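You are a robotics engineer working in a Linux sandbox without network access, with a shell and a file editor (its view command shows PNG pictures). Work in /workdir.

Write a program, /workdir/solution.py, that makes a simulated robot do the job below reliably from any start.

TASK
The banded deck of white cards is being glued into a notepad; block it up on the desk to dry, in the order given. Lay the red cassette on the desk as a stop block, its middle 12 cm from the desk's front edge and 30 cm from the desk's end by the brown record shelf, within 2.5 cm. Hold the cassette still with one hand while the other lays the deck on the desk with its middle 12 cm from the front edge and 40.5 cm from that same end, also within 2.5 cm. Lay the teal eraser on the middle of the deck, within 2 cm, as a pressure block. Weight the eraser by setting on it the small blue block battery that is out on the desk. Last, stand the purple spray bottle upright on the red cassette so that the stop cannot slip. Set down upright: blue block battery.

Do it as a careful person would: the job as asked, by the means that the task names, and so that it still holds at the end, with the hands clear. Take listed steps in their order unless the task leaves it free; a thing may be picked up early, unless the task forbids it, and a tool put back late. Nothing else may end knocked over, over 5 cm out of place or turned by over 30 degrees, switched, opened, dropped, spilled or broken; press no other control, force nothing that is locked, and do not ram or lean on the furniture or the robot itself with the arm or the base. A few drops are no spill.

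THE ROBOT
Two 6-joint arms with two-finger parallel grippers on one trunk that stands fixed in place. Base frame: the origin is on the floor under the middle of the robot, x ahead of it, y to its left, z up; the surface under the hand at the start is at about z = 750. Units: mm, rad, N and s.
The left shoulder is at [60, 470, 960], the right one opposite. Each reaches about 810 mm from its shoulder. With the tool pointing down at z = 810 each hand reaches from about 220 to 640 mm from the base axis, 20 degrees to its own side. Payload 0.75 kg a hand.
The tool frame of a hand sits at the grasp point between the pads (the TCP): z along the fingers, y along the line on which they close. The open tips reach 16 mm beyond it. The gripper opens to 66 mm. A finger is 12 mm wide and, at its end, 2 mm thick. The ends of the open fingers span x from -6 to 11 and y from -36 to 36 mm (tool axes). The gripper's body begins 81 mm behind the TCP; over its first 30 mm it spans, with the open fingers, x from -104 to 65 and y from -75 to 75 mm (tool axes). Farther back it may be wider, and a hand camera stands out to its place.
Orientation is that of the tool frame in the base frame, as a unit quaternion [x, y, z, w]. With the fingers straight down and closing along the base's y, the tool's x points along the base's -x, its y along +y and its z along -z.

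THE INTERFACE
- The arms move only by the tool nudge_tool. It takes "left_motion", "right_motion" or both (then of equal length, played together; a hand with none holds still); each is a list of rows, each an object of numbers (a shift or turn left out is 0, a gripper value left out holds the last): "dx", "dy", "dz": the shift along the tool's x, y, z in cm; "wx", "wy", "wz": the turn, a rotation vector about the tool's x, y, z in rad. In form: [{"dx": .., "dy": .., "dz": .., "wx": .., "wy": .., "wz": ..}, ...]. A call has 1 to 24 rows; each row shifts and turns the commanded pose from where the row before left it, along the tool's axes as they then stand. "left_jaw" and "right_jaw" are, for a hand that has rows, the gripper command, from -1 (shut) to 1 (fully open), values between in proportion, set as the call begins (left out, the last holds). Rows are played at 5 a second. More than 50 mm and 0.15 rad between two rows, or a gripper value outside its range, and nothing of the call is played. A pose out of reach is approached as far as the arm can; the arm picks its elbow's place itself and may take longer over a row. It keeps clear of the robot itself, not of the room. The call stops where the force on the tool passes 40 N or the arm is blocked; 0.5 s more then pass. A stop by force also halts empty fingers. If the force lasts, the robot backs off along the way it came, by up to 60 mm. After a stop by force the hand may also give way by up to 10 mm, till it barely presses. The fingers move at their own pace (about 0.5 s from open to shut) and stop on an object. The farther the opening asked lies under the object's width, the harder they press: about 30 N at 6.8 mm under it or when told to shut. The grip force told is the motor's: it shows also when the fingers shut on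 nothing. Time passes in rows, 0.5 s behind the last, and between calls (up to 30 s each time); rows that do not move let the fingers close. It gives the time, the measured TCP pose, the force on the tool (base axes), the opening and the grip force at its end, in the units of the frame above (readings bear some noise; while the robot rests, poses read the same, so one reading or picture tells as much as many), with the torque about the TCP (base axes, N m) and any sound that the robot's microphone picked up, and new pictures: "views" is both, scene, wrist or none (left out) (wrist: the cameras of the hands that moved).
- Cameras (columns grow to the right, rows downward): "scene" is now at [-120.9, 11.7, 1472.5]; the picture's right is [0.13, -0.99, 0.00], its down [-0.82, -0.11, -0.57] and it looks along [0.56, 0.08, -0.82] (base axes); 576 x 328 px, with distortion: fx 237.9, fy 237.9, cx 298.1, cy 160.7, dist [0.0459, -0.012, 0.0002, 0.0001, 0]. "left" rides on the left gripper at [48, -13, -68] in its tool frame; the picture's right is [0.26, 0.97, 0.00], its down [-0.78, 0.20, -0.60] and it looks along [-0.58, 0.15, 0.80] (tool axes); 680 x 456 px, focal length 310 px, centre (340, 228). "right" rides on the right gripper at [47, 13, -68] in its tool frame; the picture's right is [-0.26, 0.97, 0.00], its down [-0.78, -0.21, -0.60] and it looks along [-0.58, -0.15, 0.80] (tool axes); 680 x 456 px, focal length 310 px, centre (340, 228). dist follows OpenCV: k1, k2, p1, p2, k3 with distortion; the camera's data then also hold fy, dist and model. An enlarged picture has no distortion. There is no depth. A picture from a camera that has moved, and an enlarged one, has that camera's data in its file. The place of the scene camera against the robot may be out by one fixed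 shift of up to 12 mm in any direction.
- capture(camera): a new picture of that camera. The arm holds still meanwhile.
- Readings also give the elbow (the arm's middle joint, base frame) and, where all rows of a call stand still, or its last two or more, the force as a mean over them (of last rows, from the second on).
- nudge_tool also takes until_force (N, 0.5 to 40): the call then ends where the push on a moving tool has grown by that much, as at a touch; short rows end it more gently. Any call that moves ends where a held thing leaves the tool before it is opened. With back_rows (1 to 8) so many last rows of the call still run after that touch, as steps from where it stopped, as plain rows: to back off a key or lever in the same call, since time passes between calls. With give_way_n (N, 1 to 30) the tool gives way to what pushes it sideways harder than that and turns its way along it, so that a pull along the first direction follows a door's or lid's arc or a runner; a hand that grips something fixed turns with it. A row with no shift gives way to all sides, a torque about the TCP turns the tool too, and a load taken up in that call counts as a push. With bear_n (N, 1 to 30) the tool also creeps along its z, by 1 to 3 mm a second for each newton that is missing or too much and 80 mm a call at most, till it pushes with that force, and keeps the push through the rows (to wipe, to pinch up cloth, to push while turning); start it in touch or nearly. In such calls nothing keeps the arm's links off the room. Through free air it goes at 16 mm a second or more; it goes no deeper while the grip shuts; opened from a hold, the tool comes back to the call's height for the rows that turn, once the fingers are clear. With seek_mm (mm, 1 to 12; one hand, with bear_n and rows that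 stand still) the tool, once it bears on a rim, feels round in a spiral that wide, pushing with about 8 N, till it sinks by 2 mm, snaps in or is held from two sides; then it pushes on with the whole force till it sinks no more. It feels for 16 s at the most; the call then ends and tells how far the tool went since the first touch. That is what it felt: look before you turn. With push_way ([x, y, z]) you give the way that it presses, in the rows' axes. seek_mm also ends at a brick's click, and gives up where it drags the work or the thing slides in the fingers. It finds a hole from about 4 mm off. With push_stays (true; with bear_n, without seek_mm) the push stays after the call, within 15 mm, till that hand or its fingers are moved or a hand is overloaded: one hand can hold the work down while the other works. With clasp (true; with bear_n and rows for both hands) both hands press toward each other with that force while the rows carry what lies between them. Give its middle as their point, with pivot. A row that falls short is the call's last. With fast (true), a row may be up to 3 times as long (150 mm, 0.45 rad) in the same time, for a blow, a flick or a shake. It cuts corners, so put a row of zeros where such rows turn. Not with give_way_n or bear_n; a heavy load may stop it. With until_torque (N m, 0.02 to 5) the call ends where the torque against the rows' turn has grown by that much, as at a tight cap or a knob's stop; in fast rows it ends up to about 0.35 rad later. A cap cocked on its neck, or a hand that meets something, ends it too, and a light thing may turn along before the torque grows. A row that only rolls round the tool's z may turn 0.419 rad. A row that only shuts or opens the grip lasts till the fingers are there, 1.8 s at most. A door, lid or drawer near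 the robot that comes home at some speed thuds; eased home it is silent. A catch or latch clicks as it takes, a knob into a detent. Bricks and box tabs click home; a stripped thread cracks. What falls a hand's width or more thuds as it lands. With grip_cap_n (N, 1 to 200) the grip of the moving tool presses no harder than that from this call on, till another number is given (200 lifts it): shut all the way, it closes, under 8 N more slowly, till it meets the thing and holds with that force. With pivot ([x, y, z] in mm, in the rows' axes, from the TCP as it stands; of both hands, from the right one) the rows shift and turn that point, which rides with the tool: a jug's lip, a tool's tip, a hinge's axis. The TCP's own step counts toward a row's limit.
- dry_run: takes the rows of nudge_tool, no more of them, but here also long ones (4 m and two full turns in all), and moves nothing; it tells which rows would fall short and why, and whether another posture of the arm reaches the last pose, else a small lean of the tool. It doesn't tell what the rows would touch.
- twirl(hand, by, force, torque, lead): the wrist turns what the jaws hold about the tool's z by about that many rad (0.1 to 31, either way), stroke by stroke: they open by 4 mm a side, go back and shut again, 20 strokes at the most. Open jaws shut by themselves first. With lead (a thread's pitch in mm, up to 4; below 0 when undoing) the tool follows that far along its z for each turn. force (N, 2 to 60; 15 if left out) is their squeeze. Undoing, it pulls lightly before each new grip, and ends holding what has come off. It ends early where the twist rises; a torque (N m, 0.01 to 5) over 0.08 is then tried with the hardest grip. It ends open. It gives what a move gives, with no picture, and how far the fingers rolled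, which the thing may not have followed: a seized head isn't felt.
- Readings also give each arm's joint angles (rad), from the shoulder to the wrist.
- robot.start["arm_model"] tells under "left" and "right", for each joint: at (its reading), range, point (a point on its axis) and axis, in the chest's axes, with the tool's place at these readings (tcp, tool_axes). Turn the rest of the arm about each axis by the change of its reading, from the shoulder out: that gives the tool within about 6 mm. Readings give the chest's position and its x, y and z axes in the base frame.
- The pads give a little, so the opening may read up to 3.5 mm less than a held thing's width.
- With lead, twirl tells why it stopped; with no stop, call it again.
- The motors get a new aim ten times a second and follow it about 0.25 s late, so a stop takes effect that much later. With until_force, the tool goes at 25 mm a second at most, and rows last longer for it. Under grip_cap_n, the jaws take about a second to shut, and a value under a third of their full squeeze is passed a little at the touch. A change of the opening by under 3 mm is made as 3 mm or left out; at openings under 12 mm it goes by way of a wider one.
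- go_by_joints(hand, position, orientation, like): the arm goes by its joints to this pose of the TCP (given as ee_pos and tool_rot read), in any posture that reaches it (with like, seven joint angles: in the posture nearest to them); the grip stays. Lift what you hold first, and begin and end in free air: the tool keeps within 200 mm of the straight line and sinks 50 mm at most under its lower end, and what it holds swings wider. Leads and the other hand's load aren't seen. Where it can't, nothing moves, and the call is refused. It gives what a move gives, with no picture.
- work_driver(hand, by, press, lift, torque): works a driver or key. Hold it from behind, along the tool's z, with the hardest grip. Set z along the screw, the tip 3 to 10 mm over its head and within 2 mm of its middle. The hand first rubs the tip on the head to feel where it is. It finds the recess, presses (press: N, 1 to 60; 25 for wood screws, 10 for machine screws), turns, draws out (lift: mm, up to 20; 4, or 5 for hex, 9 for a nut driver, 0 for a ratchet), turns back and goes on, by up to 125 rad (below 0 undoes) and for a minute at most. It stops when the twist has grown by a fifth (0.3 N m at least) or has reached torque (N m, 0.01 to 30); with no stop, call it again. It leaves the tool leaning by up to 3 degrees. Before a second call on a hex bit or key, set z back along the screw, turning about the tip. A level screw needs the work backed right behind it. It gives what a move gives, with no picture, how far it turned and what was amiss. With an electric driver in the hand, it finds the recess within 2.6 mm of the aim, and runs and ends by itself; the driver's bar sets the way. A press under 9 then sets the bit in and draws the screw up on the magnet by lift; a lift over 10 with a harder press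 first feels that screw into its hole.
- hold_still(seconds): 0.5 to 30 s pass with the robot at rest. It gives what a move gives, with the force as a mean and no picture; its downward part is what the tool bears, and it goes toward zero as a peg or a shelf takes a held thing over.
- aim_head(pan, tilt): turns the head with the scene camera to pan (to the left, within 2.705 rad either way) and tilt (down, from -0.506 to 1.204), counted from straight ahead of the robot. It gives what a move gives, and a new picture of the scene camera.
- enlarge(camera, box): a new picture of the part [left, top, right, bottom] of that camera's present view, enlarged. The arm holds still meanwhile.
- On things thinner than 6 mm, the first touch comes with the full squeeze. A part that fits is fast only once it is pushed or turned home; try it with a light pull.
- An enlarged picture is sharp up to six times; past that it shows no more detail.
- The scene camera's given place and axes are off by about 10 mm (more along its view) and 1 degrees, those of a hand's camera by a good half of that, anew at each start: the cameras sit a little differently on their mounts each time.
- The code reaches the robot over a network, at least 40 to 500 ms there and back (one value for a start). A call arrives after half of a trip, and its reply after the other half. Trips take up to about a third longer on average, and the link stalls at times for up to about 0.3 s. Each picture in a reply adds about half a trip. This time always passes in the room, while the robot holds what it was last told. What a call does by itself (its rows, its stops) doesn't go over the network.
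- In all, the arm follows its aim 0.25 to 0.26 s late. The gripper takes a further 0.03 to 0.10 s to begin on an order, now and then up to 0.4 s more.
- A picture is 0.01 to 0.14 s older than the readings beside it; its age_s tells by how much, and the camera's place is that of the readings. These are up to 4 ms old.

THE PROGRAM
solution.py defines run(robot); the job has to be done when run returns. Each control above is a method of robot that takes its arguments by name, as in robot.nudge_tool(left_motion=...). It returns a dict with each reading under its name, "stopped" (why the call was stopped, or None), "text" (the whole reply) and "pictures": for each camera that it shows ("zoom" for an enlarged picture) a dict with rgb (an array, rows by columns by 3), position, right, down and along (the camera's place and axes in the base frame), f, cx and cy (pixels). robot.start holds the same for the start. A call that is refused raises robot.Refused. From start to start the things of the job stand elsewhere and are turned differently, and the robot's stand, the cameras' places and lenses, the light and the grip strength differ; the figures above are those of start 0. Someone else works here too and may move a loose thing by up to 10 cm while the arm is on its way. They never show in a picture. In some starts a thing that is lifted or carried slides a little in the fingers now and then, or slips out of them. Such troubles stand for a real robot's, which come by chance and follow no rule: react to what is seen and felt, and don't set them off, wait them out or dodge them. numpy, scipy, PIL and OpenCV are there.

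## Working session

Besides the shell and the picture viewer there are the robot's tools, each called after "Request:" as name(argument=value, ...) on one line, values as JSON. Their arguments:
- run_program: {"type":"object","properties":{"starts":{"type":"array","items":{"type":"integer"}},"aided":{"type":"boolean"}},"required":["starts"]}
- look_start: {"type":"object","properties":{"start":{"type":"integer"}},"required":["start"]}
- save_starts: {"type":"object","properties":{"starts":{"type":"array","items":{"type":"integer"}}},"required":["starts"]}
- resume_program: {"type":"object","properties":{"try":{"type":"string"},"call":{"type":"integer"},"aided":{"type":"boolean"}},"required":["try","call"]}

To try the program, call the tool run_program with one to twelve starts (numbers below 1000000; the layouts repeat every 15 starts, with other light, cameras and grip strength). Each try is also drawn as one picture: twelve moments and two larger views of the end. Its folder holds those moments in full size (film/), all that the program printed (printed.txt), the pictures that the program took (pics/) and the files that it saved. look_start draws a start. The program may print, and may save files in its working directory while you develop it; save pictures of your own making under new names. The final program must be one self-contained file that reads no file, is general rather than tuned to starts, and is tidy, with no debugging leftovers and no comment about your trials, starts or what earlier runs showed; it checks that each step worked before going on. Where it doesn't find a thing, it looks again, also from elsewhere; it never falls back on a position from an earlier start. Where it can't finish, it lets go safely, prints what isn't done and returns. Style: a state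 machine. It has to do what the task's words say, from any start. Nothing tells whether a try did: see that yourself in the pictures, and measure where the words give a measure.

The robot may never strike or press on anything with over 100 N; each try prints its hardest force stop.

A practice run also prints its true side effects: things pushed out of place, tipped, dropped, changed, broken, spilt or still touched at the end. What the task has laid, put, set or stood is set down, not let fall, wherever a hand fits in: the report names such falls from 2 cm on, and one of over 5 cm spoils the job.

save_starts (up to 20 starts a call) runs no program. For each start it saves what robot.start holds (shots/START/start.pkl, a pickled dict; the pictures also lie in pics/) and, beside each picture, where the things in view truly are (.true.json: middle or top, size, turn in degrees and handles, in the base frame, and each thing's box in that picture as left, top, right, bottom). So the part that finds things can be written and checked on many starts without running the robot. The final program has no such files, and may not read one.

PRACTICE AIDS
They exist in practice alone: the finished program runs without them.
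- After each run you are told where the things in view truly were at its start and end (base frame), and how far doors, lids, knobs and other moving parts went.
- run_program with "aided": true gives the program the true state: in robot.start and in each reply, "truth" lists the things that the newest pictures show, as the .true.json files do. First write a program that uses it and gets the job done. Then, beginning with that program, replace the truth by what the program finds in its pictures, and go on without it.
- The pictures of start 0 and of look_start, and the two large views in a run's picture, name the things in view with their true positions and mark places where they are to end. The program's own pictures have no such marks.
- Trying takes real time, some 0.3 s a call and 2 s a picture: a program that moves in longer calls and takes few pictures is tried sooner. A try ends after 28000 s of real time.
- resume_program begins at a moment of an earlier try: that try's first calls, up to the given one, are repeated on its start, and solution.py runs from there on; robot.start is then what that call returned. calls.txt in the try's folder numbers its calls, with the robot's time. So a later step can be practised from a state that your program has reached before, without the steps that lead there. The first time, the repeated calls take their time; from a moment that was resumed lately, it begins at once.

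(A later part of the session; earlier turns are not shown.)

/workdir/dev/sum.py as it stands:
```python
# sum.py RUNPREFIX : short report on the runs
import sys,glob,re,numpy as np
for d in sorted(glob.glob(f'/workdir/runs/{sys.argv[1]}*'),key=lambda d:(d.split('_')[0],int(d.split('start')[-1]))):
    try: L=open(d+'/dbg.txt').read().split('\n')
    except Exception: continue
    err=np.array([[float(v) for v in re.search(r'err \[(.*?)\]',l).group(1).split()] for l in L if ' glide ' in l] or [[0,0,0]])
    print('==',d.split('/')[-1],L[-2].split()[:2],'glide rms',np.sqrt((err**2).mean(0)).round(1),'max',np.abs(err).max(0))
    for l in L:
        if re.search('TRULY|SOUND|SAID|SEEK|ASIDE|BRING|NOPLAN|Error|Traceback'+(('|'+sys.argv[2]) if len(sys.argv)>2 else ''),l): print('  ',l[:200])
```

```bash
cd /workdir && cp -r src dev/src_v021; python3 dev/sum.py 021 "STOPPED" | grep -v "SAID done\|SAID t " | cut -c1-110; awk '/ GRASP$/{f=1} f{print} /missed/{exit}' runs/021_start100/dbg.txt | sed 's/ dq \[[^]]*\]//' | cut -c1-150; grep -m3 "refit cassette\|search cassette" runs/021_start100/dbg.txt | cut -c1-130;  grep "trace cassette\|search cassette" runs/021_start100/dbg.txt | cut -c1-130
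```

```text
== 021_start94 ['468.8', '#221'] glide rms [1.2 1.2 3. ] max [ 4.   3.  10.4]
== 021_start95 ['482.3', '#233'] glide rms [1.3 1.2 3. ] max [4.2 4.1 9.2]
== 021_start96 ['503.9', '#218'] glide rms [1.1 1.1 2.6] max [ 2.5  3.9 10.7]
== 021_start97 ['515.6', '#236'] glide rms [1.3 1.2 2.3] max [3.2 3.5 6.3]
== 021_start98 ['575.6', '#232'] glide rms [1.  1.1 2.3] max [2.3 4.1 9.5]
== 021_start99 ['569.8', '#266'] glide rms [1.1 1.4 5.5] max [ 2.9  4.2 23.2]
    369.6 #161 PUT_ASIDE battery
    369.6 #161 NOPLAN battery
    369.6 #161 BRING_IN battery
    383.0 #167 PUT_ASIDE battery
    383.0 #167 NOPLAN battery
    383.0 #167 BRING_IN battery
    443.1 #197 SEEK battery
== 021_start100 ['686.1', '#301'] glide rms [1.4 1.2 3. ] max [ 4.3  4.  15.6]
    222.2 #71 SAID GRASP: missed the cassette
    365.4 #140 STOPPED stopped in row 7 (right hand): the held thing left the tool; the commanded pose is now 
    365.4 #140 SAID CARRY: stopped in row 7 (right hand): the held thing left the tool; the commanded pose is 
    395.4 #153 SEEK deck
== 021_start101 ['467.4', '#228'] glide rms [1.3 1.1 3.1] max [ 3.5  3.6 13.7]
== 021_start102 ['530.3', '#227'] glide rms [0.9 1.  2.3] max [2.2 2.5 6.1]
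== 021_start103 ['625.2', '#269'] glide rms [1.4 1.7 2.7] max [5.  5.6 7.7]
    200.5 #61 NOPLAN cassette
    200.5 #61 NOPLAN cassette
    200.5 #61 NOPLAN cassette
    200.5 #61 PUT_ASIDE battery
    210.8 #65 NOPLAN cassette
    210.8 #65 NOPLAN cassette
    210.8 #65 NOPLAN cassette
    210.8 #65 PUT_ASIDE battery
== 021_start104 ['581.2', '#267'] glide rms [1.2 1.3 2.5] max [4.8 3.9 8.7]
    286.7 #108 STOPPED stopped in row 8 (right hand): the held thing left the tool; the commanded pose is now 
    286.7 #108 SAID CARRY: stopped in row 8 (right hand): the held thing left the tool; the commanded pose is 
    314.1 #121 SEEK deck
== 021_start105 ['451.3', '#221'] glide rms [1.  1.1 2.2] max [2.4 2.7 8.5]
 204.0 #62 GRASP
 207.2 #63   glide left (368.4 139.1 783.9 y89.8 t16.5) err [-1.1 -0.4 -0.5] [ 0.1  0.1 -0. ] F [10.6, -14.3, -7.0] gap 66.0
 209.0 #64   glide left (371.1 141.1 772.4 y89.8 t16.5) err [-0.2 -1.3  0.8] [-0.2 -0.3 -0. ] F [2.2, -3.9, 5.6] gap 66.0
 210.8 #65   glide left (384.1 141.0 772.4 y89.8 t16.5) err [-3.5 -1.3 -0.1] [ 0.  -0.2  0.2] F [-11.9, 11.1, 7.1] gap 66.0
 212.4 #66   glide left (384.1 141.0 772.4 y89.8 t16.5) err [ 3.2 -0.9  2.8] [-0.2 -0.1 -0.3] F [-10.5, 12.0, 2.7] gap 66.0
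 214.0 #67   glide left (384.1 141.0 772.4 y89.8 t16.5) err [1.  2.1 0.2] [-0.   0.3 -0.2] F [3.5, -5.9, 5.9] gap 65.8
 217.0 #68   glide left (393.0 142.2 765.4 y89.8 t10.0) err [4.3 0.1 6.1] [-1.1 -0.6 -0.3] F [-10.3, 11.0, 8.2] gap 66.0
 218.6 #69   glide left (393.0 142.2 765.4 y89.8 t10.0) err [ 2.7 -0.4  7.1] [-0.3 -0.3 -0.5] F [-7.5, 9.8, 9.3] gap 66.0
 220.2 #70   glide left (393.0 142.2 765.4 y89.8 t10.0) err [ 2.5 -0.7  7.1] [-0.3 -0.4 -0.3] F [6.5, -3.6, 11.1] gap 66.0
 222.2 #71   gap left 0 37.0 (396.7 136.9 782.2 y90.0 t8.6)
 222.2 #71 SAID GRASP: missed the cassette
  12.8 #6 search cassette [0] True (401.1 139.8 749.8 y-90.0 t0.0)  sup 0.82 shown 1.00
 173.9 #56 search cassette [19] True (381.5 148.6 749.8 y-90.0 t0.0)  sup 0.82 shown 1.00
 200.2 #60 refit cassette [21] True (382.5 148.0 747.4 y-90.2 t0.0)  sup 0.89 shown 1.00
  12.8 #6 search cassette [0] True (401.1 139.8 749.8 y-90.0 t0.0)  sup 0.82 shown 1.00
 173.9 #56 search cassette [19] True (381.5 148.6 749.8 y-90.0 t0.0)  sup 0.82 shown 1.00
 226.0 #74 trace cassette [23] True (402.6 141.2 747.9 y-90.3 t0.0)  sup 0.83 shown 0.68
 251.2 #85 trace cassette [28] True (355.4 120.7 747.9 y-90.0 t0.1)  sup 0.89 shown 0.94
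```

```bash
cd /workdir && awk '$1>=345 && $1<=470' runs/021_start99/dbg.txt | grep -v "  gap\|view" | sed 's/ dq \[[^]]*\]//; s/ q \[[^]]*\]//; s/\(err \[[^]]*\]\) \[[^]]*\]/\1/' | uniq | cut -c1-135 | head -70
```

```text
 345.6 #146   travel right (372.0 -107.0 791.6 y-89.7 t0.0) err [ 20.2 -74.6   2.6] gap 20.8
 346.7 #147 refit deck [50] True (372.4 -111.0 750.7 y-89.8 t0.0)  sup 0.60 shown 0.20
 349.4 #148   travel right (372.6 -107.2 791.3 y-89.5 t0.0) err [ 1.1 -0.5 -0.5] gap 20.8
 350.5 #149 refit deck [51] True (372.9 -109.6 751.3 y-90.0 t0.0)  sup 0.79 shown 0.57
 350.5 #149 SET_DOWN
 352.2 #150   glide right (373.1 -105.6 785.6 y-89.6 t0.0) err [0.9 2.  0.2] F [1.5, -0.6, 4.1] gap 20.8
 353.6 #151   glide right (373.1 -105.6 785.6 y-89.6 t0.0) err [-0.8 -0.8 -1.5] F [11.7, 14.4, -6.4] gap 20.8
 355.1 #152   glide right (373.1 -105.6 785.6 y-89.6 t0.0) err [-0.2 -0.8 -0.6] F [1.6, 0.6, -9.2] gap 20.8
 356.6 #153   glide right (373.1 -105.6 780.6 y-89.6 t0.0) err [-2.9 -1.9 -1.4] F [2.0, 3.0, 5.7] gap 20.8
 358.5 #154   pressed right (370.7 -107.1 779.2 y-90.0 t0.2) F [3.1, 3.5, 8.7] gap 20.8
 363.5 #157   glide right (370.0 -108.0 810.2 y-89.9 t0.4) err [0.6 1.4 0.3] F [-0.1, -0.4, -8.3] gap 53.8
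 363.5 #157 CHECK
 368.5 #160   glide right (370.2 -142.7 866.0 y-90.3 t0.0) err [-0.2  2.4  0.9] F [10.0, 12.5, -5.0] gap 65.9
 369.6 #161 refit eraser [53, 54] True (370.5 -110.6 762.9 y-90.1 t0.0)  sup 0.83 shown 2.00
 369.6 #161 PUT_ASIDE battery
 369.6 #161 APPROACH
 369.6 #161 NOPLAN battery
 369.6 #161 BRING_IN battery
 369.6 #161 APPROACH
 369.6 #161 PLAN battery right (499.2 -61.2 775.3 y165.0 t20.0) -> (461.2 -244.5 775.4 y94.1 t20.0) grip 0 
 378.2 #163   travel right (439.4 -45.2 843.2 y165.0 t20.0) err [ 0.3 -0.6  1.3] gap 65.9
 378.2 #164 watch 55 batt 0.00/0.00 bott 0.81/1.00 cass 0.86/1.00 deck 0.85/0.61 eras 0.91/1.00 
 379.7 #165 refit battery [56] True (470.3 -52.8 764.5 y-94.8 t90.0)  sup 0.74 shown 1.00
 381.9 #166   glide right (480.4 -57.4 820.6 y155.5 t20.0) err [0.5 1.  0.5] F [-16.8, -19.9, 1.9] gap 65.9
 383.0 #167 refit battery [57] True (471.0 -51.2 764.7 y-92.4 t90.0)  sup 0.62 shown 1.00
 383.0 #167 refit battery [56, 57] True (471.0 -51.3 764.8 y-99.0 t90.0)  sup 0.66 shown 2.00
 383.0 #167 PUT_ASIDE battery
 383.0 #167 APPROACH
 383.0 #167 NOPLAN battery
 383.0 #167 BRING_IN battery
 383.0 #167 APPROACH
 383.0 #167 PLAN battery right (494.9 -68.4 775.7 y144.3 t10.0) -> (481.4 -146.4 775.3 y94.1 t10.0) grip 0 
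 393.3 #169   travel right (250.0 -450.0 1080.0 y-151.4 t0.0) err [-3.7  0.8 -1.3] gap 65.9
 402.0 #172   travel right (454.9 -39.7 853.3 y144.3 t10.0) err [-0.5  0.4  1.3] gap 65.9
 402.0 #173 watch 58 batt 0.75/0.57 bott 0.83/1.00 cass 0.89/1.00 deck 0.84/0.61 eras 0.91/1.00 
 403.5 #174 refit battery [59] True (470.5 -50.5 764.8 y-104.4 t90.0)  sup 0.84 shown 1.00
 405.7 #175   glide right (485.9 -65.0 823.0 y136.6 t10.0) err [2.4 2.4 3.1] F [-21.7, -22.8, 0.7] gap 65.9
 406.8 #176 refit battery [60] True (471.0 -50.2 764.8 y-115.6 t90.0)  sup 0.56 shown 1.00
 406.8 #176 refit battery [59, 60] True (470.8 -50.6 764.5 y-134.4 t90.0)  sup 0.68 shown 2.00
 406.8 #176 GRASP
 410.3 #178   glide right (487.1 -68.1 806.9 y132.9 t10.0) err [0.4 1.2 3. ] F [4.0, 5.3, 3.7] gap 49.9
 411.8 #179   glide right (487.1 -68.1 806.9 y132.9 t10.0) err [0.5 1.6 2.2] F [-18.6, -20.7, 2.0] gap 49.9
 413.3 #180   glide right (487.1 -68.1 806.9 y132.9 t10.0) err [0.5 0.1 0.3] F [-17.8, -17.8, 2.4] gap 49.9
 415.6 #181   glide right (490.9 -72.1 775.4 y132.9 t10.0) err [ 0.1 -0.7 -0.8] F [0.2, -0.3, 4.3] gap 49.9
 419.0 #183   glide right (491.2 -73.2 792.9 y133.2 t10.3) err [ 1.2 -0.9 -1.3] F [0.5, 1.1, -8.2] gap 16.6
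 424.3 #185   travel right (481.6 -147.6 793.1 y94.0 t10.0) err [-1.4 -2.2 -0.6] gap 16.6
 425.4 #186 SET_DOWN
 427.2 #187   glide right (481.8 -147.8 780.4 y94.1 t10.0) err [1.  1.5 2.5] F [-16.2, -12.8, 4.4] gap 16.6
 428.7 #188   glide right (481.8 -147.8 780.4 y94.1 t10.0) err [ 0.3  0.9 -0.2] F [-6.7, -6.2, 2.7] gap 16.6
 430.2 #189   glide right (481.8 -147.8 775.4 y94.1 t10.0) err [-1.  -0.7 -1. ] F [-5.6, -4.7, 4.4] gap 16.6
 432.1 #190   pressed right (481.3 -148.3 772.7 y94.2 t10.2) F [-10.9, -8.5, 9.1] gap 16.6
 437.7 #193   glide right (480.8 -139.8 818.0 y94.1 t10.0) err [1.2 2.7 6.3] F [3.1, 2.2, -8.0] gap 50.6
 437.7 #193 CHECK
 442.1 #196   glide right (480.3 -131.8 859.1 y94.1 t10.2) err [-2.2  0.9 -2.2] F [-6.6, -6.6, -5.6] gap 65.9
 443.1 #197 refit battery [64, 65] True (479.6 -116.1 765.0 y-150.2 t89.8)  sup 0.54 shown 2.00
 443.1 #197     find battery (330.0 -80.2 765.1 y-79.6 t89.8) 0.29
 443.1 #197 trace battery [64, 65] False (479.6 -116.1 765.0 y-150.2 t89.8)  sup 0.54 shown 2.00
 443.1 #197 SEEK battery
 457.8 #204     find battery (478.9 -129.9 751.0 y-88.8 t0.0) 0.72
 457.8 #204     find battery (369.2 -126.8 765.6 y179.5 t82.3) 0.49
 457.8 #204     find battery (369.4 -125.7 770.0 y-76.4 t78.0) 0.53
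 457.8 #204     find battery (370.7 -109.4 762.5 y-104.7 t0.0) 0.31
 457.8 #204     find battery (369.3 -126.5 766.8 y-179.9 t79.9) 0.48
 457.8 #204     find battery (369.4 -125.6 770.4 y-77.1 t78.3) 0.55
 457.8 #204     find battery (370.9 -108.5 774.8 y77.2 t0.0) 0.26
 457.8 #204     find battery (367.4 -122.6 784.3 y-176.4 t79.1) 0.32
 457.8 #204     find battery (375.0 -76.9 784.7 y-97.8 t80.4) 0.43
 457.8 #204 search battery [66, 67, 68] True (478.9 -129.9 751.0 y-88.8 t0.0)  sup 0.78 shown 3.00
 457.8 #204 APPROACH
 457.8 #204 PLAN battery right (479.0 -130.4 790.0 y-88.8 t20.0) -> (370.5 -111.1 813.9 y-90.1 t20.0) grip 0 
```

```bash
cd /workdir && wc -l src/*.py && grep -n "search battery\|find battery\|battery" runs/021_start99/dbg.txt | head -40
```

```text
   23 src/00_head.py
  218 src/10_geometry.py
  231 src/20_view.py
  311 src/30_things.py
  212 src/40_arm.py
  218 src/50_desk.py
  332 src/60_handler.py
  270 src/70_job.py
 1815 total
12:  11.8 #6     find battery (483.0 -83.7 750.0 y-37.4 t0.0) 0.80
13:  11.8 #6     find battery (467.6 -81.6 758.5 y78.5 t90.0) 0.77
14:  11.8 #6     find battery (461.6 -76.6 763.0 y150.2 t90.0) 0.69
15:  11.8 #6 search battery [0] True (483.0 -83.7 750.0 y-37.4 t0.0)  sup 0.85 shown 1.00
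52: 140.5 #49     find battery (484.1 -59.6 750.0 y156.5 t0.0) 0.70
53: 140.5 #49     find battery (470.2 -56.3 758.5 y83.2 t90.0) 0.77
54: 140.5 #49     find battery (472.7 -54.1 763.0 y171.2 t90.0) 0.79
55: 140.5 #49 search battery [19] True (472.7 -54.1 763.0 y171.2 t90.0)  sup 0.85 shown 1.00
227: 369.6 #161 PUT_ASIDE battery
229: 369.6 #161 NOPLAN battery
230: 369.6 #161 BRING_IN battery
232: 369.6 #161 PLAN battery right (499.2 -61.2 775.3 y165.0 t20.0) -> (461.2 -244.5 775.4 y94.1 t20.0) grip 0 
238: 379.7 #165 refit battery [56] True (470.3 -52.8 764.5 y-94.8 t90.0)  sup 0.74 shown 1.00
241: 383.0 #167 refit battery [57] True (471.0 -51.2 764.7 y-92.4 t90.0)  sup 0.62 shown 1.00
242: 383.0 #167 refit battery [56, 57] True (471.0 -51.3 764.8 y-99.0 t90.0)  sup 0.66 shown 2.00
243: 383.0 #167 PUT_ASIDE battery
245: 383.0 #167 NOPLAN battery
246: 383.0 #167 BRING_IN battery
248: 383.0 #167 PLAN battery right (494.9 -68.4 775.7 y144.3 t10.0) -> (481.4 -146.4 775.3 y94.1 t10.0) grip 0 
255: 403.5 #174 refit battery [59] True (470.5 -50.5 764.8 y-104.4 t90.0)  sup 0.84 shown 1.00
258: 406.8 #176 refit battery [60] True (471.0 -50.2 764.8 y-115.6 t90.0)  sup 0.56 shown 1.00
259: 406.8 #176 refit battery [59, 60] True (470.8 -50.6 764.5 y-134.4 t90.0)  sup 0.68 shown 2.00
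269: 420.1 #184 load battery [-2.2 -0.2 -1.2 -0.   0.  -0. ] (471.5 -51.6 783.8 y-93.0 t89.6)  gap 16.6
272: 425.4 #186 load battery [-1.9 -0.3 -1.4  0.1  0.   0. ] (478.0 -118.9 784.5 y-28.9 t89.9)  gap 16.6
286: 443.1 #197 refit battery [64, 65] True (479.6 -116.1 765.0 y-150.2 t89.8)  sup 0.54 shown 2.00
287: 443.1 #197     find battery (330.0 -80.2 765.1 y-79.6 t89.8) 0.29
288: 443.1 #197 trace battery [64, 65] False (479.6 -116.1 765.0 y-150.2 t89.8)  sup 0.54 shown 2.00
289: 443.1 #197 SEEK battery
293: 457.8 #204     find battery (478.9 -129.9 751.0 y-88.8 t0.0) 0.72
294: 457.8 #204     find battery (369.2 -126.8 765.6 y179.5 t82.3) 0.49
295: 457.8 #204     find battery (369.4 -125.7 770.0 y-76.4 t78.0) 0.53
296: 457.8 #204     find battery (370.7 -109.4 762.5 y-104.7 t0.0) 0.31
297: 457.8 #204     find battery (369.3 -126.5 766.8 y-179.9 t79.9) 0.48
298: 457.8 #204     find battery (369.4 -125.6 770.4 y-77.1 t78.3) 0.55
299: 457.8 #204     find battery (370.9 -108.5 774.8 y77.2 t0.0) 0.26
300: 457.8 #204     find battery (367.4 -122.6 784.3 y-176.4 t79.1) 0.32
301: 457.8 #204     find battery (375.0 -76.9 784.7 y-97.8 t80.4) 0.43
302: 457.8 #204 search battery [66, 67, 68] True (478.9 -129.9 751.0 y-88.8 t0.0)  sup 0.78 shown 3.00
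304: 457.8 #204 PLAN battery right (479.0 -130.4 790.0 y-88.8 t20.0) -> (370.5 -111.1 813.9 y-90.1 t20.0) grip 0 
310: 467.0 #208 refit battery [70] True (480.1 -128.0 751.0 y-82.1 t0.0)  sup 0.86 shown 1.00
```

```bash
cd /workdir && cat src/00_head.py src/10_geometry.py src/30_things.py
```

```text
"""Blocks up a glued deck of cards on the desk: stop block, deck, pressure block and weights.

Units are mm, rad and N. Poses are 4 x 4 matrices in the robot's base frame.
"""
import copy
import itertools
import math
from dataclasses import dataclass, replace
from enum import Enum, auto
from functools import cached_property

import cv2
import numpy as np
from scipy.ndimage import maximum_filter
from scipy.optimize import least_squares
from scipy.spatial import ConvexHull
from scipy.spatial.transform import Rotation


class Setback(Exception):
    """A step did not work out; the job looks at the desk again and retries."""


# ---------------------------------------------------------------- geometry

X, Y, Z = 0, 1, 2


def turn(axis, angle):
    """Pose (or stack of poses) that turns about a coordinate axis."""
    angle = np.asarray(angle, float)
    pose = np.tile(np.eye(4), angle.shape + (1, 1))
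    a, b = (axis + 1) % 3, (axis + 2) % 3
    pose[..., a, a] = pose[..., b, b] = np.cos(angle)
    pose[..., b, a] = np.sin(angle)
    pose[..., a, b] = -np.sin(angle)
    return pose


def shift(x=0.0, y=0.0, z=0.0):
    """Pose (or stack of poses) that only shifts."""
    offset = np.stack(np.broadcast_arrays(x, y, z), -1)
    pose = np.tile(np.eye(4), offset.shape[:-1] + (1, 1))
    pose[..., :3, 3] = offset
    return pose


def twist(step):
    """Pose from a shift and a rotation vector, six numbers in all."""
    pose = shift(*step[:3])
    pose[:3, :3] = Rotation.from_rotvec(step[3:]).as_matrix()
    return pose


def between(start, end):
    """The six numbers that lead from one pose to another, along the first one's axes."""
    step = np.linalg.solve(start, end)
    return np.r_[step[:3, 3], Rotation.from_matrix(step[:3, :3]).as_rotvec()]


def sweep(start, end, spin=0.0, count=20):
    """Poses along the straight line between two poses; spin is a part of the turn, taken about the vertical."""
    share = np.linspace(0, 1, count)
    rest = between(start, turn(Z, -spin) @ end)[3:]
    poses = turn(Z, spin * share) @ start
    poses[:, :3, :3] = poses[:, :3, :3] @ Rotation.from_rotvec(share[:, None] * rest).as_matrix()
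    poses[:, :3, 3] = np.linspace(start[:3, 3], end[:3, 3], count)
    return poses


def apply(pose, points):
    """Points carried by a pose (or by each of a stack of poses)."""
    return np.asarray(points, float) @ np.swapaxes(pose[..., :3, :3], -1, -2) + pose[..., None, :3, 3]


def yaw_of(pose):
    return math.atan2(pose[1, 0], pose[0, 0])


def upright(pose):
    """The level pose with the same origin and heading."""
    return shift(*pose[:3, 3]) @ turn(Z, yaw_of(pose))


def is_lying(pose):
    return pose[Z, Z] < 0.7


def pointing(yaw, lean, roll=0.0):
    """Orientation of a tool that points down, leaning about its closing line and then across it."""
    return turn(Z, yaw) @ turn(X, roll) @ turn(Y, math.pi - np.asarray(lean))


def unit(vectors):
    return vectors / np.maximum(np.linalg.norm(vectors, axis=-1, keepdims=True), 1e-9)


def piecewise(function, items, size):
    """A function's results for many items, worked out so many at a time to spare memory."""
    return np.concatenate([function(items[first:first + size]) for first in range(0, len(items), size)])


def block(xs, ys, zs):
    """Corner points of a block."""
    return np.array(list(itertools.product(xs, ys, zs)), float)


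@dataclass
class Solid:
    """A block with rounded edges, to keep clear of."""
    pose: np.ndarray
    half: np.ndarray
    radius: float = 0.0

    @classmethod
    def spanning(cls, xs, ys, zs, frame=np.eye(4)):
        bounds = np.array([xs, ys, zs], float)
        return cls(frame @ shift(*bounds.mean(1)), np.ptp(bounds, axis=1) / 2)

    def corners(self):
        return apply(self.pose, block(*zip(-self.half - 0.8 * self.radius, self.half + 0.8 * self.radius)))

    def top(self):
        return self.corners()[:, Z].max()

    def distance(self, points):
        outside = np.abs((points - self.pose[:3, 3]) @ self.pose[:3, :3]) - self.half
        beyond = np.maximum(outside, 0)
        return np.sqrt(np.einsum("...i,...i", beyond, beyond)) + np.minimum(outside.max(-1), 0) - self.radius


def clearance(centres, radii, solids, enough=80.0):
    """Least distance from a set of balls (or from each of a stack of sets) to the solids."""
    least = np.full(centres.shape[:-2], enough)
    low, high = centres.reshape(-1, 3).min(0), centres.reshape(-1, 3).max(0)
    for solid in solids:
        corners, reach = solid.corners(), enough + np.max(radii)
        if (corners.max(0) + reach > low).all() and (corners.min(0) - reach < high).all():
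            least = np.minimum(least, (solid.distance(centres) - radii).min(-1))
    return least


def crowding(room, margin):
    """A cost that grows as the room falls below the margin."""
    return np.maximum(1 - room / margin, 0) ** 2


# ---------------------------------------------------------------- arm kinematics

DESK_HEIGHT = 750.0
HANDS = ("left", "right")
UPPER_ARM = (60.0, 0.0, 300.0)
FOREARM = 300.0
WRIST_TO_TOOL = 199.7
OPENING = 66.0
TIP = np.array([3.3, 0.0, 15.5])  # middle of the line on which the fingertips meet, tool frame


class Linkage:
    """One arm's links, and how its true joint angles and camera differ from the readings."""

    # joint offsets, sag of shoulder and elbow, camera shift, camera turn
    ERROR_SPREAD = np.r_[np.radians([2, 1.5, 2, 5, 3, 3, 0.6, 0.6]), 8, 8, 12, np.radians([0.7] * 3)]

    def __init__(self, hand, start):
        self.side = 1 if hand == "left" else -1
        self.shoulder = np.add(start["arm_model"][hand]["point"][1], start["chest position"])
        tool = self.frames(joints_in(start, hand))[2]
        self.drawn_mount = np.linalg.solve(tool, camera_pose_in(start["pictures"][hand]))
        self.error = np.zeros(len(self.ERROR_SPREAD))

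    def frames(self, q):
        """Poses of elbow, wrist and tool at these joint angles."""
        q = np.moveaxis(np.asarray(q, float), -1, 0)
        elbow = shift(*self.shoulder) @ turn(Z, -self.side * q[0]) @ turn(Y, q[1]) @ shift(*UPPER_ARM)
        wrist = elbow @ turn(Y, q[2]) @ shift(z=FOREARM)
        tool = wrist @ turn(Z, -self.side * q[3]) @ turn(Y, q[4]) @ turn(Z, -self.side * q[5])
        return elbow, wrist, tool @ shift(z=WRIST_TO_TOOL)

    def solve(self, tool):
        """Joint angles for a tool pose, elbow up; NaN where it is out of reach."""
        wrist = tool[..., :3, 3] - WRIST_TO_TOOL * tool[..., :3, Z] - self.shoulder
        x, y, z = np.moveaxis(wrist, -1, 0)
        upper, crank = np.linalg.norm(UPPER_ARM), math.atan2(UPPER_ARM[0], UPPER_ARM[2])
        with np.errstate(invalid="ignore"):
            bend = np.arccos((x * x + y * y + z * z - upper ** 2 - FOREARM ** 2) / (2 * upper * FOREARM))
            azimuth = np.arctan2(y, x)
            lift = np.arctan2(np.hypot(x, y), z) - crank
            lift -= np.arctan2(FOREARM * np.sin(bend), upper + FOREARM * np.cos(bend))
            rest = turn(Y, -lift - bend - crank) @ turn(Z, -azimuth) @ tool
            return np.stack([-self.side * azimuth, lift, bend + crank,
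                             -self.side * np.arctan2(rest[..., 1, 2], rest[..., 0, 2]),
                             np.arccos(np.clip(rest[..., 2, 2], -1, 1)),
                             -self.side * np.arctan2(rest[..., 2, 1], -rest[..., 2, 0])], -1)

    def deviation(self, q):
        """True joint angles less the motors' ones."""
        forearm = np.sin(q[..., 1] + q[..., 2])
        deviation = np.zeros_like(q) + self.error[:6]
        deviation[..., 1] += self.error[6] * (np.sin(q[..., 1] + 0.2) + forearm) * 0.6
        deviation[..., 2] += self.error[7] * forearm
        return deviation

    def true_tool(self, q):
        return self.frames(q + self.deviation(q))[2]

    def motor_angles(self, tool):
        q = self.solve(tool)
        return q - self.deviation(q - self.deviation(q))

    def mount(self):
        """The camera's pose in the tool frame."""
        return self.drawn_mount @ twist(self.error[8:])

    def camera(self, q):
        return self.true_tool(q) @ self.mount()


class Head:
    """How the scene camera's true pose differs from the one that comes with its pictures."""

    ERROR_SPREAD = np.r_[10, 10, 14, np.radians([1.2] * 3)]

    def __init__(self):
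        self.error = np.zeros(len(self.ERROR_SPREAD))

    def camera(self, given):
        return given @ twist(self.error)


def joints_in(reply, hand):
    return np.delete(np.array(reply[hand + "_joint angles"], float), 2)


def camera_pose_in(picture):
    pose = shift(*picture["position"])
    axes = np.column_stack([picture[axis] for axis in ("right", "down", "along")])
    pose[:3, :3] = Rotation.from_matrix(axes).as_matrix()
    return pose


# ---------------------------------------------------------------- the things of the job


def plate(xs, ys, z):
    return block(xs, ys, (z - 0.1, z))


def rings(*sections, count=24):
    """Points on level ellipses, each given by its two half axes and its height."""
    angles = np.arange(count) * 2 * math.pi / count
    return np.array([(a * math.cos(t), b * math.sin(t), z) for a, b, z in sections for t in angles])


def prism(profile, half_width):
    return np.array([(x, y, z) for x, z in profile for y in (-half_width, half_width)], float)


class Outline:
    """Spots along the edges of convex parts, each with the colour cue that its part shows.

    cover: lowest and highest corner of a block that hides what lies behind it.
    """

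    def __init__(self, spacing, parts, cover=None):
        self.cover, spots = cover, []
        for cue, corners in parts:
            hull = ConvexHull(corners)
            normals = hull.equations[:, :3]
            for (face, k), other in np.ndenumerate(hull.neighbors):
                a, b = corners[np.delete(hull.simplices[face], k)]
                length = np.linalg.norm(b - a)
                if other > face and length > 1 and normals[face] @ normals[other] < 0.9999:
                    count = math.ceil(length / spacing)
                    spots += [(a + (b - a) * (i + 0.5) / count, (b - a) / length, normals[face], normals[other],
                               length / count, *CUES[cue]) for i in range(count)]
        self.points, self.tangents, *self.faces, self.lengths, self.cues, self.steps = map(np.array, zip(*spots))

    def contour(self, poses, view):
        """The spots on a part's contour, for a stack of poses.

        Returns for each the index of its pose and of its spot, its place and the way outward.
        """
        eye = apply(np.linalg.inv(poses), [view.position])[:, 0]
        first, second = (eye @ face.T > (self.points * face).sum(1) for face in self.faces)
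        pose, spot = np.nonzero(first != second)
        sight = eye[pose] - self.points[spot]
        if self.cover is not None:
            crossings = np.sort((np.array(self.cover)[:, None] - self.points[spot]) / (sight + 1e-9), 0)
            free = np.maximum(crossings[0].max(1), 0) > crossings[1].min(1)
            pose, spot, sight = pose[free], spot[free], sight[free]
        outward = unit(np.cross(self.tangents[spot], sight))
        outward *= np.sign((outward * (self.faces[0] + self.faces[1])[spot]).sum(1, keepdims=True))
        places = np.einsum("nij,nj->ni", poses[pose, :3, :3], self.points[spot]) + poses[pose, :3, 3]
        return pose, spot, places, np.einsum("nij,nj->ni", poses[pose, :3, :3], outward)

    def profiles(self, view, spot, places, outward, offsets):
        """Each spot's cue at offsets across the contour, in least steps, and whether the view shows it."""
        pixels = view.project(places[:, None] + offsets[..., None] * outward[:, None])
        colours = view.colours(pixels)
        steps = self.steps[spot] * np.clip(colours.max((1, 2)), 0.3, 1)  # in a shadow, all steps are smaller
        return np.einsum("nkc,nc->nk", colours, self.cues[spot]) / steps[:, None], view.shows(pixels)

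    def support(self, poses, views, width):
        """For each pose: the share of its contour that the views bear out, and the share that they show."""
        borne, shown, whole = np.full((3, len(poses)), 1e-6) * [[0], [1], [2]]
        for view in views:
            pose, spot, places, outward = self.contour(poses, view)
            if not len(spot):
                continue
            offsets = np.maximum(width, 1.8 * view.depth(places) / view.focal)[:, None] * [-1, 1]
            values, seen = self.profiles(view, spot, places, outward, offsets)
            lengths = self.lengths[spot] * seen.all(1)
            borne += np.bincount(pose, lengths * np.clip(values[:, 0] - values[:, 1], -0.5, 1), len(poses))
            shown += np.bincount(pose, lengths, len(poses))
            whole += np.bincount(pose, self.lengths[spot], len(poses)) / len(views)
        return borne / (shown + np.maximum(0.1 * whole, 15)), shown / whole

    def edges(self, pose, view, reach):
        """Looks across the contour for the true edges. Returns places, ways outward, offsets and their scatter."""
        _, spot, places, outward = self.contour(pose[None], view)
        if not len(spot):
            return places, outward, np.zeros(0), np.zeros(0)
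        pixel = np.maximum(view.depth(places), 20) / view.focal
        stride = np.maximum(reach / 14, 0.4 * pixel)
        values, seen = self.profiles(view, spot, places, outward, stride[:, None] * np.arange(-20, 21))
        drop = cv2.filter2D(values, -1, EDGE_KERNEL, borderType=cv2.BORDER_REPLICATE)
        clear = cv2.erode(seen.astype(np.uint8), np.ones((1, 7)))
        nearness = np.exp(-0.5 * (np.arange(-20, 21) / 12) ** 2)
        peaks = (drop >= np.roll(drop, 1, 1)) & (drop >= np.roll(drop, -1, 1))
        merit = np.sqrt(np.clip(drop, 0, 6)) * nearness * clear * peaks
        best, rows = 4 + merit[:, 4:-4].argmax(1), np.arange(len(spot))
        before, peak, after = (drop[rows, best + k] for k in (-1, 0, 1))
        offsets = stride * (best - 20 + 0.5 * (before - after) / np.minimum(before - 2 * peak + after, -1e-6))
        good = (merit[rows, best] > 0) & (peak > 0.4)
        scatter = np.hypot(0.25, 0.6 * pixel) * np.sqrt(20 / self.lengths[spot] / np.clip(peak, 0.4, 1))
        return places[good], outward[good], offsets[good], scatter[good]

    def fit(self, pose, views, freedom):
        """Moves a pose onto the edges seen. freedom: how far it may shift along and turn about the base's axes."""
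        anchor = shift(*pose[:3, 3])
        within, step = np.linalg.solve(anchor, pose), np.zeros(6)
        for reach in np.minimum((12, 8, 5, 3, 2, 2), 3 * freedom[:3].max()):
            found = [self.edges(pose, view, reach) for view in views]
            places, outward, offsets, scatter = (np.concatenate(column) for column in zip(*found))
            slopes = np.c_[outward, np.cross(places - pose[:3, 3], outward)]
            change = np.zeros(6)
            for _ in range(4):
                doubt = 1 + ((offsets - slopes @ change) / np.maximum(reach / 3, scatter / 2)) ** 2
                weighted = slopes.T / (scatter * doubt) ** 2
                change = np.linalg.solve(weighted @ slopes + np.diag(freedom ** -2),
                                         weighted @ offsets - step / freedom ** 2)
            step += change
            pose = anchor @ twist(step) @ within
        return pose


EDGE_KERNEL = np.array([[0.05, 0.14, 0.26, 0.33, 0.22, 0, -0.22, -0.33, -0.26, -0.14, -0.05]])
RESTING = np.array([60, 60, 1.0, 0.002, 0.002, 1.0])
UNTOUCHED = np.array([1.5, 1.5, 1.0, 0.002, 0.002, 0.02])
TUMBLED = np.array([60, 60, 8.0, 0.2, 0.2, 1.0])
GRIPPED = np.array([0.7, 0.7, 10, 0.002, 0.002, 0.01])


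def straight_in(depth):
    """Stops on the way to a grasp, seen from it, beginning where the fingertips are clear of the thing."""
    return shift(z=[-depth, 16 - depth, 0])


def tilting_in(side, width):
    """Stops on the way round a flat thing almost as wide as the opening: the finger on one side goes down
    beside it and nudges it along while the other swings down."""
    pivot, slack = TIP + [0, side * OPENING / 2, 0], (OPENING - width) / 2
    outward, angle, back = np.array([(0, 0, 30), (8 - slack, 0.23, 12), (8 - slack, 0.23, 0), (-6, 0.23, 0),
                                     (1.5 * slack - 12, 0, 0)]).T
    return shift(y=side * outward) @ shift(*pivot) @ turn(X, side * angle) @ shift(*-pivot) @ shift(z=-back)


def tools_at(places, bite, yaws=(0, 180), leans=range(-50, 51, 10)):
    """Poses of a tool whose fingertips reach a bite beyond a place; angles in degrees."""
    return np.array([shift(*place) @ pointing(*np.radians([yaw, lean])) @ shift(*-TIP) @ shift(z=bite)
                     for place in places for yaw in yaws for lean in leans])


@dataclass(eq=False)
class Grip:
    """A way to take a thing."""
    tools: np.ndarray  # the poses that the tool may have in the thing's frame
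    width: float  # what the fingers close on
    opening: float
    way_in: np.ndarray
    cost: float = 0.0
    swings: bool = False  # the thing's weight may turn it about the closing line


def wide_grips(tools, width, cost=0.0):
    return [Grip(tools, width, OPENING, tilting_in(side, width), cost) for side in (1, -1)]


@dataclass(eq=False)
class Thing:
    """A thing's looks and build, in its own frame: the origin under its middle, x along its length."""
    name: str
    size: tuple
    outline: Outline
    patches: list  # colours, and the places that have them
    grips: list
    blocks: tuple = ()  # its bulk, if that is not just its size
    stances: tuple = ()  # other ways in which it may come to lie
    weight: float = 0.0  # where it is enough to pull the arm down

    YAWS = turn(Z, np.arange(36) * math.pi / 18)
    CELL = 3.0

    def solids(self, pose):
        length, width, height = self.size
        whole = [((-length / 2, length / 2), (-width / 2, width / 2), (0, height))]
        return [Solid.spanning(*bounds, pose) for bounds in self.blocks or whole]

    @cached_property
    def bulk(self):
        """Points all through the thing, 20 mm apart at most."""
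        return np.concatenate([
            apply(solid.pose, block(*(np.linspace(-h, h, math.ceil(h / 10) + 1) for h in solid.half)))
            for solid in self.solids(np.eye(4))])

    @cached_property
    def corners(self):
        return np.concatenate([solid.corners() for solid in self.solids(np.eye(4))])

    def foot(self, pose):
        """The height of its lowest point."""
        return (pose[..., Z, :3] @ self.corners.T).min(-1) + pose[..., Z, 3]

    def stance_of(self, pose):
        """The same attitude, with the middle over the origin and the foot at no height."""
        return shift(*-apply(pose, self.bulk)[:, :2].mean(0), -self.foot(pose)) @ pose

    def colour_fit(self, views, x, y, level, stance):
        """How well the patches match the views, for every yaw at every cell of a grid."""
        layers, merit = {}, 1.0
        for colour, places in self.patches:
            share = 0
            for place in apply(stance, places):
                key = colour, round(place[Z])
                if key not in layers:
                    layers[key] = colour_share(views, colour, np.dstack([x, y, np.full(x.shape, level + key[1])]))
                cells = np.round(apply(self.YAWS, [place])[:, 0] / self.CELL).astype(int)
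                share = share + np.array([np.roll(layers[key], (-b, -a), (0, 1)) for a, b, _ in cells]) / len(places)
            merit = merit * (0.1 + 0.9 * share)
        return merit

    def find(self, views, area, level, stance, any_yaw=True):
        """The poses at this level, within the area, that fit the views best, each with how well (up to 1)."""
        x, y = np.meshgrid(*(np.arange(low - 60, high + 60, self.CELL) for low, high in area))
        merit = self.colour_fit(views, x, y, level, stance)
        merit[:, :20] = merit[:, -20:] = merit[..., :20] = merit[..., -20:] = 0
        merit[self.YAWS[:, X, X] < -0.1] *= any_yaw
        merit = maximum_filter(merit, 3, mode="wrap") * 0.5 + merit * 0.5
        peaks = np.flatnonzero(merit == maximum_filter(merit, (3, 7, 7), mode="wrap"))
        peaks = peaks[np.argsort(-merit.flat[peaks])[:24]]
        around = shift(*block((-4, 0, 4), (-4, 0, 4), (0,)).T)[:, None] @ turn(Z, [-0.09, 0, 0.09])
        trials = []
        for yaw, row, column in zip(*np.unravel_index(peaks, merit.shape)):
            poses = shift(x[row, column], y[row, column], level) @ self.YAWS[yaw] @ around.reshape(-1, 4, 4) @ stance
            centre = apply(poses[0], [(0, 0, self.size[Z] / 2)])[0]
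            best = sorted(views, key=lambda view: (not view.shows(view.project(centre)),
                                                   abs(view.depth(centre) / view.focal - 0.6)))[:6]
            support = self.outline.support(poses, best[:3], 3.0)[0] * merit[yaw, row, column] ** 0.5
            trials.append((support.max(), poses[support.argmax()], best))
        trials.sort(key=lambda trial: -trial[0])
        freedom = TUMBLED if is_lying(stance) and len(views) > 2 else RESTING
        fits = np.array([self.outline.fit(pose, best, freedom) for _, pose, best in trials[:6]])
        flat = fits @ np.linalg.inv(stance)
        cell = np.c_[np.arctan2(flat[:, 1, 0], flat[:, 0, 0]) * 18 / math.pi,
                     (flat[:, [Y, X], 3] - (y[0, 0], x[0, 0])) / self.CELL].round().astype(int) % merit.shape
        quality = self.outline.support(fits, views, 1.5)[0] * merit[tuple(cell.T)] ** 0.25
        return list(zip(fits, quality * flat[:, Z, Z] ** 2))


CASSETTE = Thing(
    "cassette", (100, 64, 9.5),
    Outline(6, [("red", block((-49.4, 49.4), (-31.4, 31.4), (0.3, 9))),
                ("label", plate((-44.4, 44.4), (-7.1, 27.6), 9))]),
    [("red", block((-44, -22, 0, 22, 44), (-19, -28), (9,))),
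     ("red", np.r_[block((-47, 47), (-5, 10, 25), (9,)), block((-25, 0, 25), (29.5,), (9,))]),
     ("white", np.r_[block((-40, 40), (-3, 22), (9,)), block((-20, 20), (24,), (9,))])],
    wide_grips(tools_at([(0, 0, 5.5)], 3), 64))
DECK = Thing(
    "deck", (100, 58, 11),
    Outline(6, [("light", plate((-49.8, 49.8), (-29, 29), 11)), ("tan", block((24.3, 35.8), (-29, 29), (2, 11)))]),
    [("tan", block((27, 33), (-25, -12, 0, 12, 25), (11,))),
     ("white", block((19, 41), (-24, -10, 10, 24), (11,))),
     ("white", block((-45, -15), (-23, 23), (11,)))],
    wide_grips(tools_at([(0, 0, 5.8)], 3), 58))
ERASER = Thing(
    "eraser", (62, 22, 12),
    Outline(4, [("teal", block((-29.7, 7.7), (-10.8, 10.8), (1.5, 11.7))),
                ("light", plate((7.7, 29.8), (-10.4, 10.4), 11.4))]),
    [("teal", block((-27, -16, -6, 5), (-8, 8), (11,))), ("white", block((12, 26), (-7, 7), (11,)))],
    [Grip(tools_at([(0, 0, 6.2)], 3), 22, 54, straight_in(31)),
     Grip(tools_at([(x, 0, 6.2) for x in (-14, 0, 14)], 3), 22, 38, straight_in(31), cost=2.0),
     *wide_grips(tools_at([(0, 0, 6.2)], 3, yaws=(90, 270)), 61, cost=4.0)])
BATTERY_CASE = np.r_[block((-12.8, 12.8), (-6.5, 6.5), (0.5, 45)), block((-10.8, 10.8), (-8.4, 8.4), (0.5, 45))]
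BATTERY_CORE = ((-11.5, -7.3, 1), (11.5, 7.3, 44.5))
TERMINALS = [("metal", rings((r, r, 45), (r, r, 48), count=8) + [x, 0, 0]) for x, r in ((-6.4, 2.9), (6.4, 4.2))]
BATTERY = Thing(
    "battery", (26, 18, 48),
    Outline(4, [("blue", BATTERY_CASE), *TERMINALS], cover=BATTERY_CORE),
    [("blue", block((-10, 10), (-5, 5), (4, 22, 42)))],
    [Grip(tools_at([(0, 0, 28)], 5, (0, 180), range(-140, 141, 10)), 17.5, 50, straight_in(48)),
     Grip(tools_at([(0, 0, 28)], 5, (90, 270), range(-140, 141, 10)), 26, 58, straight_in(48), cost=0.5),
     Grip(tools_at([(0, 0, 14)], 4, (90, 270), range(-140, 141, 10)), 26, 44, straight_in(40), cost=2.5),
     Grip(np.concatenate([shift(z=24) @ turn(X, side * math.pi / 2) @ tools_at([(0, 0, 0)], 4, (0, 180))
                          for side in (1, -1)]), 47, OPENING, straight_in(35), cost=3.0)],
    stances=(shift(0, 24, 8.5) @ turn(X, math.pi / 2), shift(-24, 0, 13) @ turn(Y, math.pi / 2)))
BOTTLE = Thing(
    "bottle", (80, 52, 222),
    Outline(7, [("purple", rings((39, 25, 0), (40, 26, 75), (37, 24.5, 88), (13.5, 13.5, 135))),
                ("orange", rings((16.5, 16.5, 159), (16.5, 16.5, 178))),
                ("orange", block((-58.5, -45.5), (-7.8, 7.8), (204, 219))),
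                ("orange", prism([(-44, 153), (-39, 153), (-46.5, 172), (-40, 172)], 7.5)),
                ("orange", prism([(-46.5, 172), (-40, 172), (-41, 196), (-34, 196)], 7.5)),
                ("light", plate((-44.5, 26), (-11, 11), 222))],
            cover=((-44, -12, 194), (36, 12, 220))),
    [("purple", rings((34, 21, 5), (34, 21, 75), (16, 12, 115), count=6)),
     ("orange", np.r_[block((-55, -49), (-4, 4), (212,)), block((-42,), (-4, 4), (168,)),
                      block((-12, 12), (0,), (168,))])],
    [Grip(tools_at([(0, 0, 204)], 12), 24, 56, straight_in(52)),
     Grip(np.r_[tools_at([(0, 0, 145)], 10, range(90, 271, 15), range(60, 121, 15)),
                tools_at([(0, 0, 145)], 10, range(-90, 91, 15), range(-120, -59, 15))],
          27, 47, straight_in(50), cost=2.0, swings=True)],
    blocks=(((-40, 40), (-26, 26), (0, 110)), ((-26, 26), (-19, 19), (110, 180)), ((-59, 42), (-13, 13), (150, 223))),
    stances=tuple(shift(0, side * 100, 26) @ turn(X, side * math.pi / 2) for side in (1, -1)),
    weight=4.0)
THINGS = (CASSETTE, DECK, ERASER, BATTERY, BOTTLE)


def right_end_up(pose, views):
    """A lying battery's pose, or the one end for end: the bottom is plain blue, the top bears the terminals."""
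    spots = np.concatenate([rings((r, r, 45), count=6) + [x, 0, 0] for x in (-6.4, 6.4) for r in (0.8, 2.2)])

    def blueness(pose):
        values, weights = [0.16], [0.3]  # an end that no view shows counts as halfway
        for view in views:
            pixels = view.project(apply(BATTERY.outline.fit(pose, [view], 2 * UNTOUCHED), spots))
            red, _, blue = view.colours(pixels[None])[0].T
            values += list((blue - red) / (blue + red + 0.02))
            weights += list(view.shows(pixels) * max(unit(view.position - pose[:3, 3]) @ pose[:3, Z], 0) ** 4)
        return np.average(values, weights=weights)

    return min((pose, pose @ shift(z=45.5) @ turn(Y, math.pi)), key=blueness)
```

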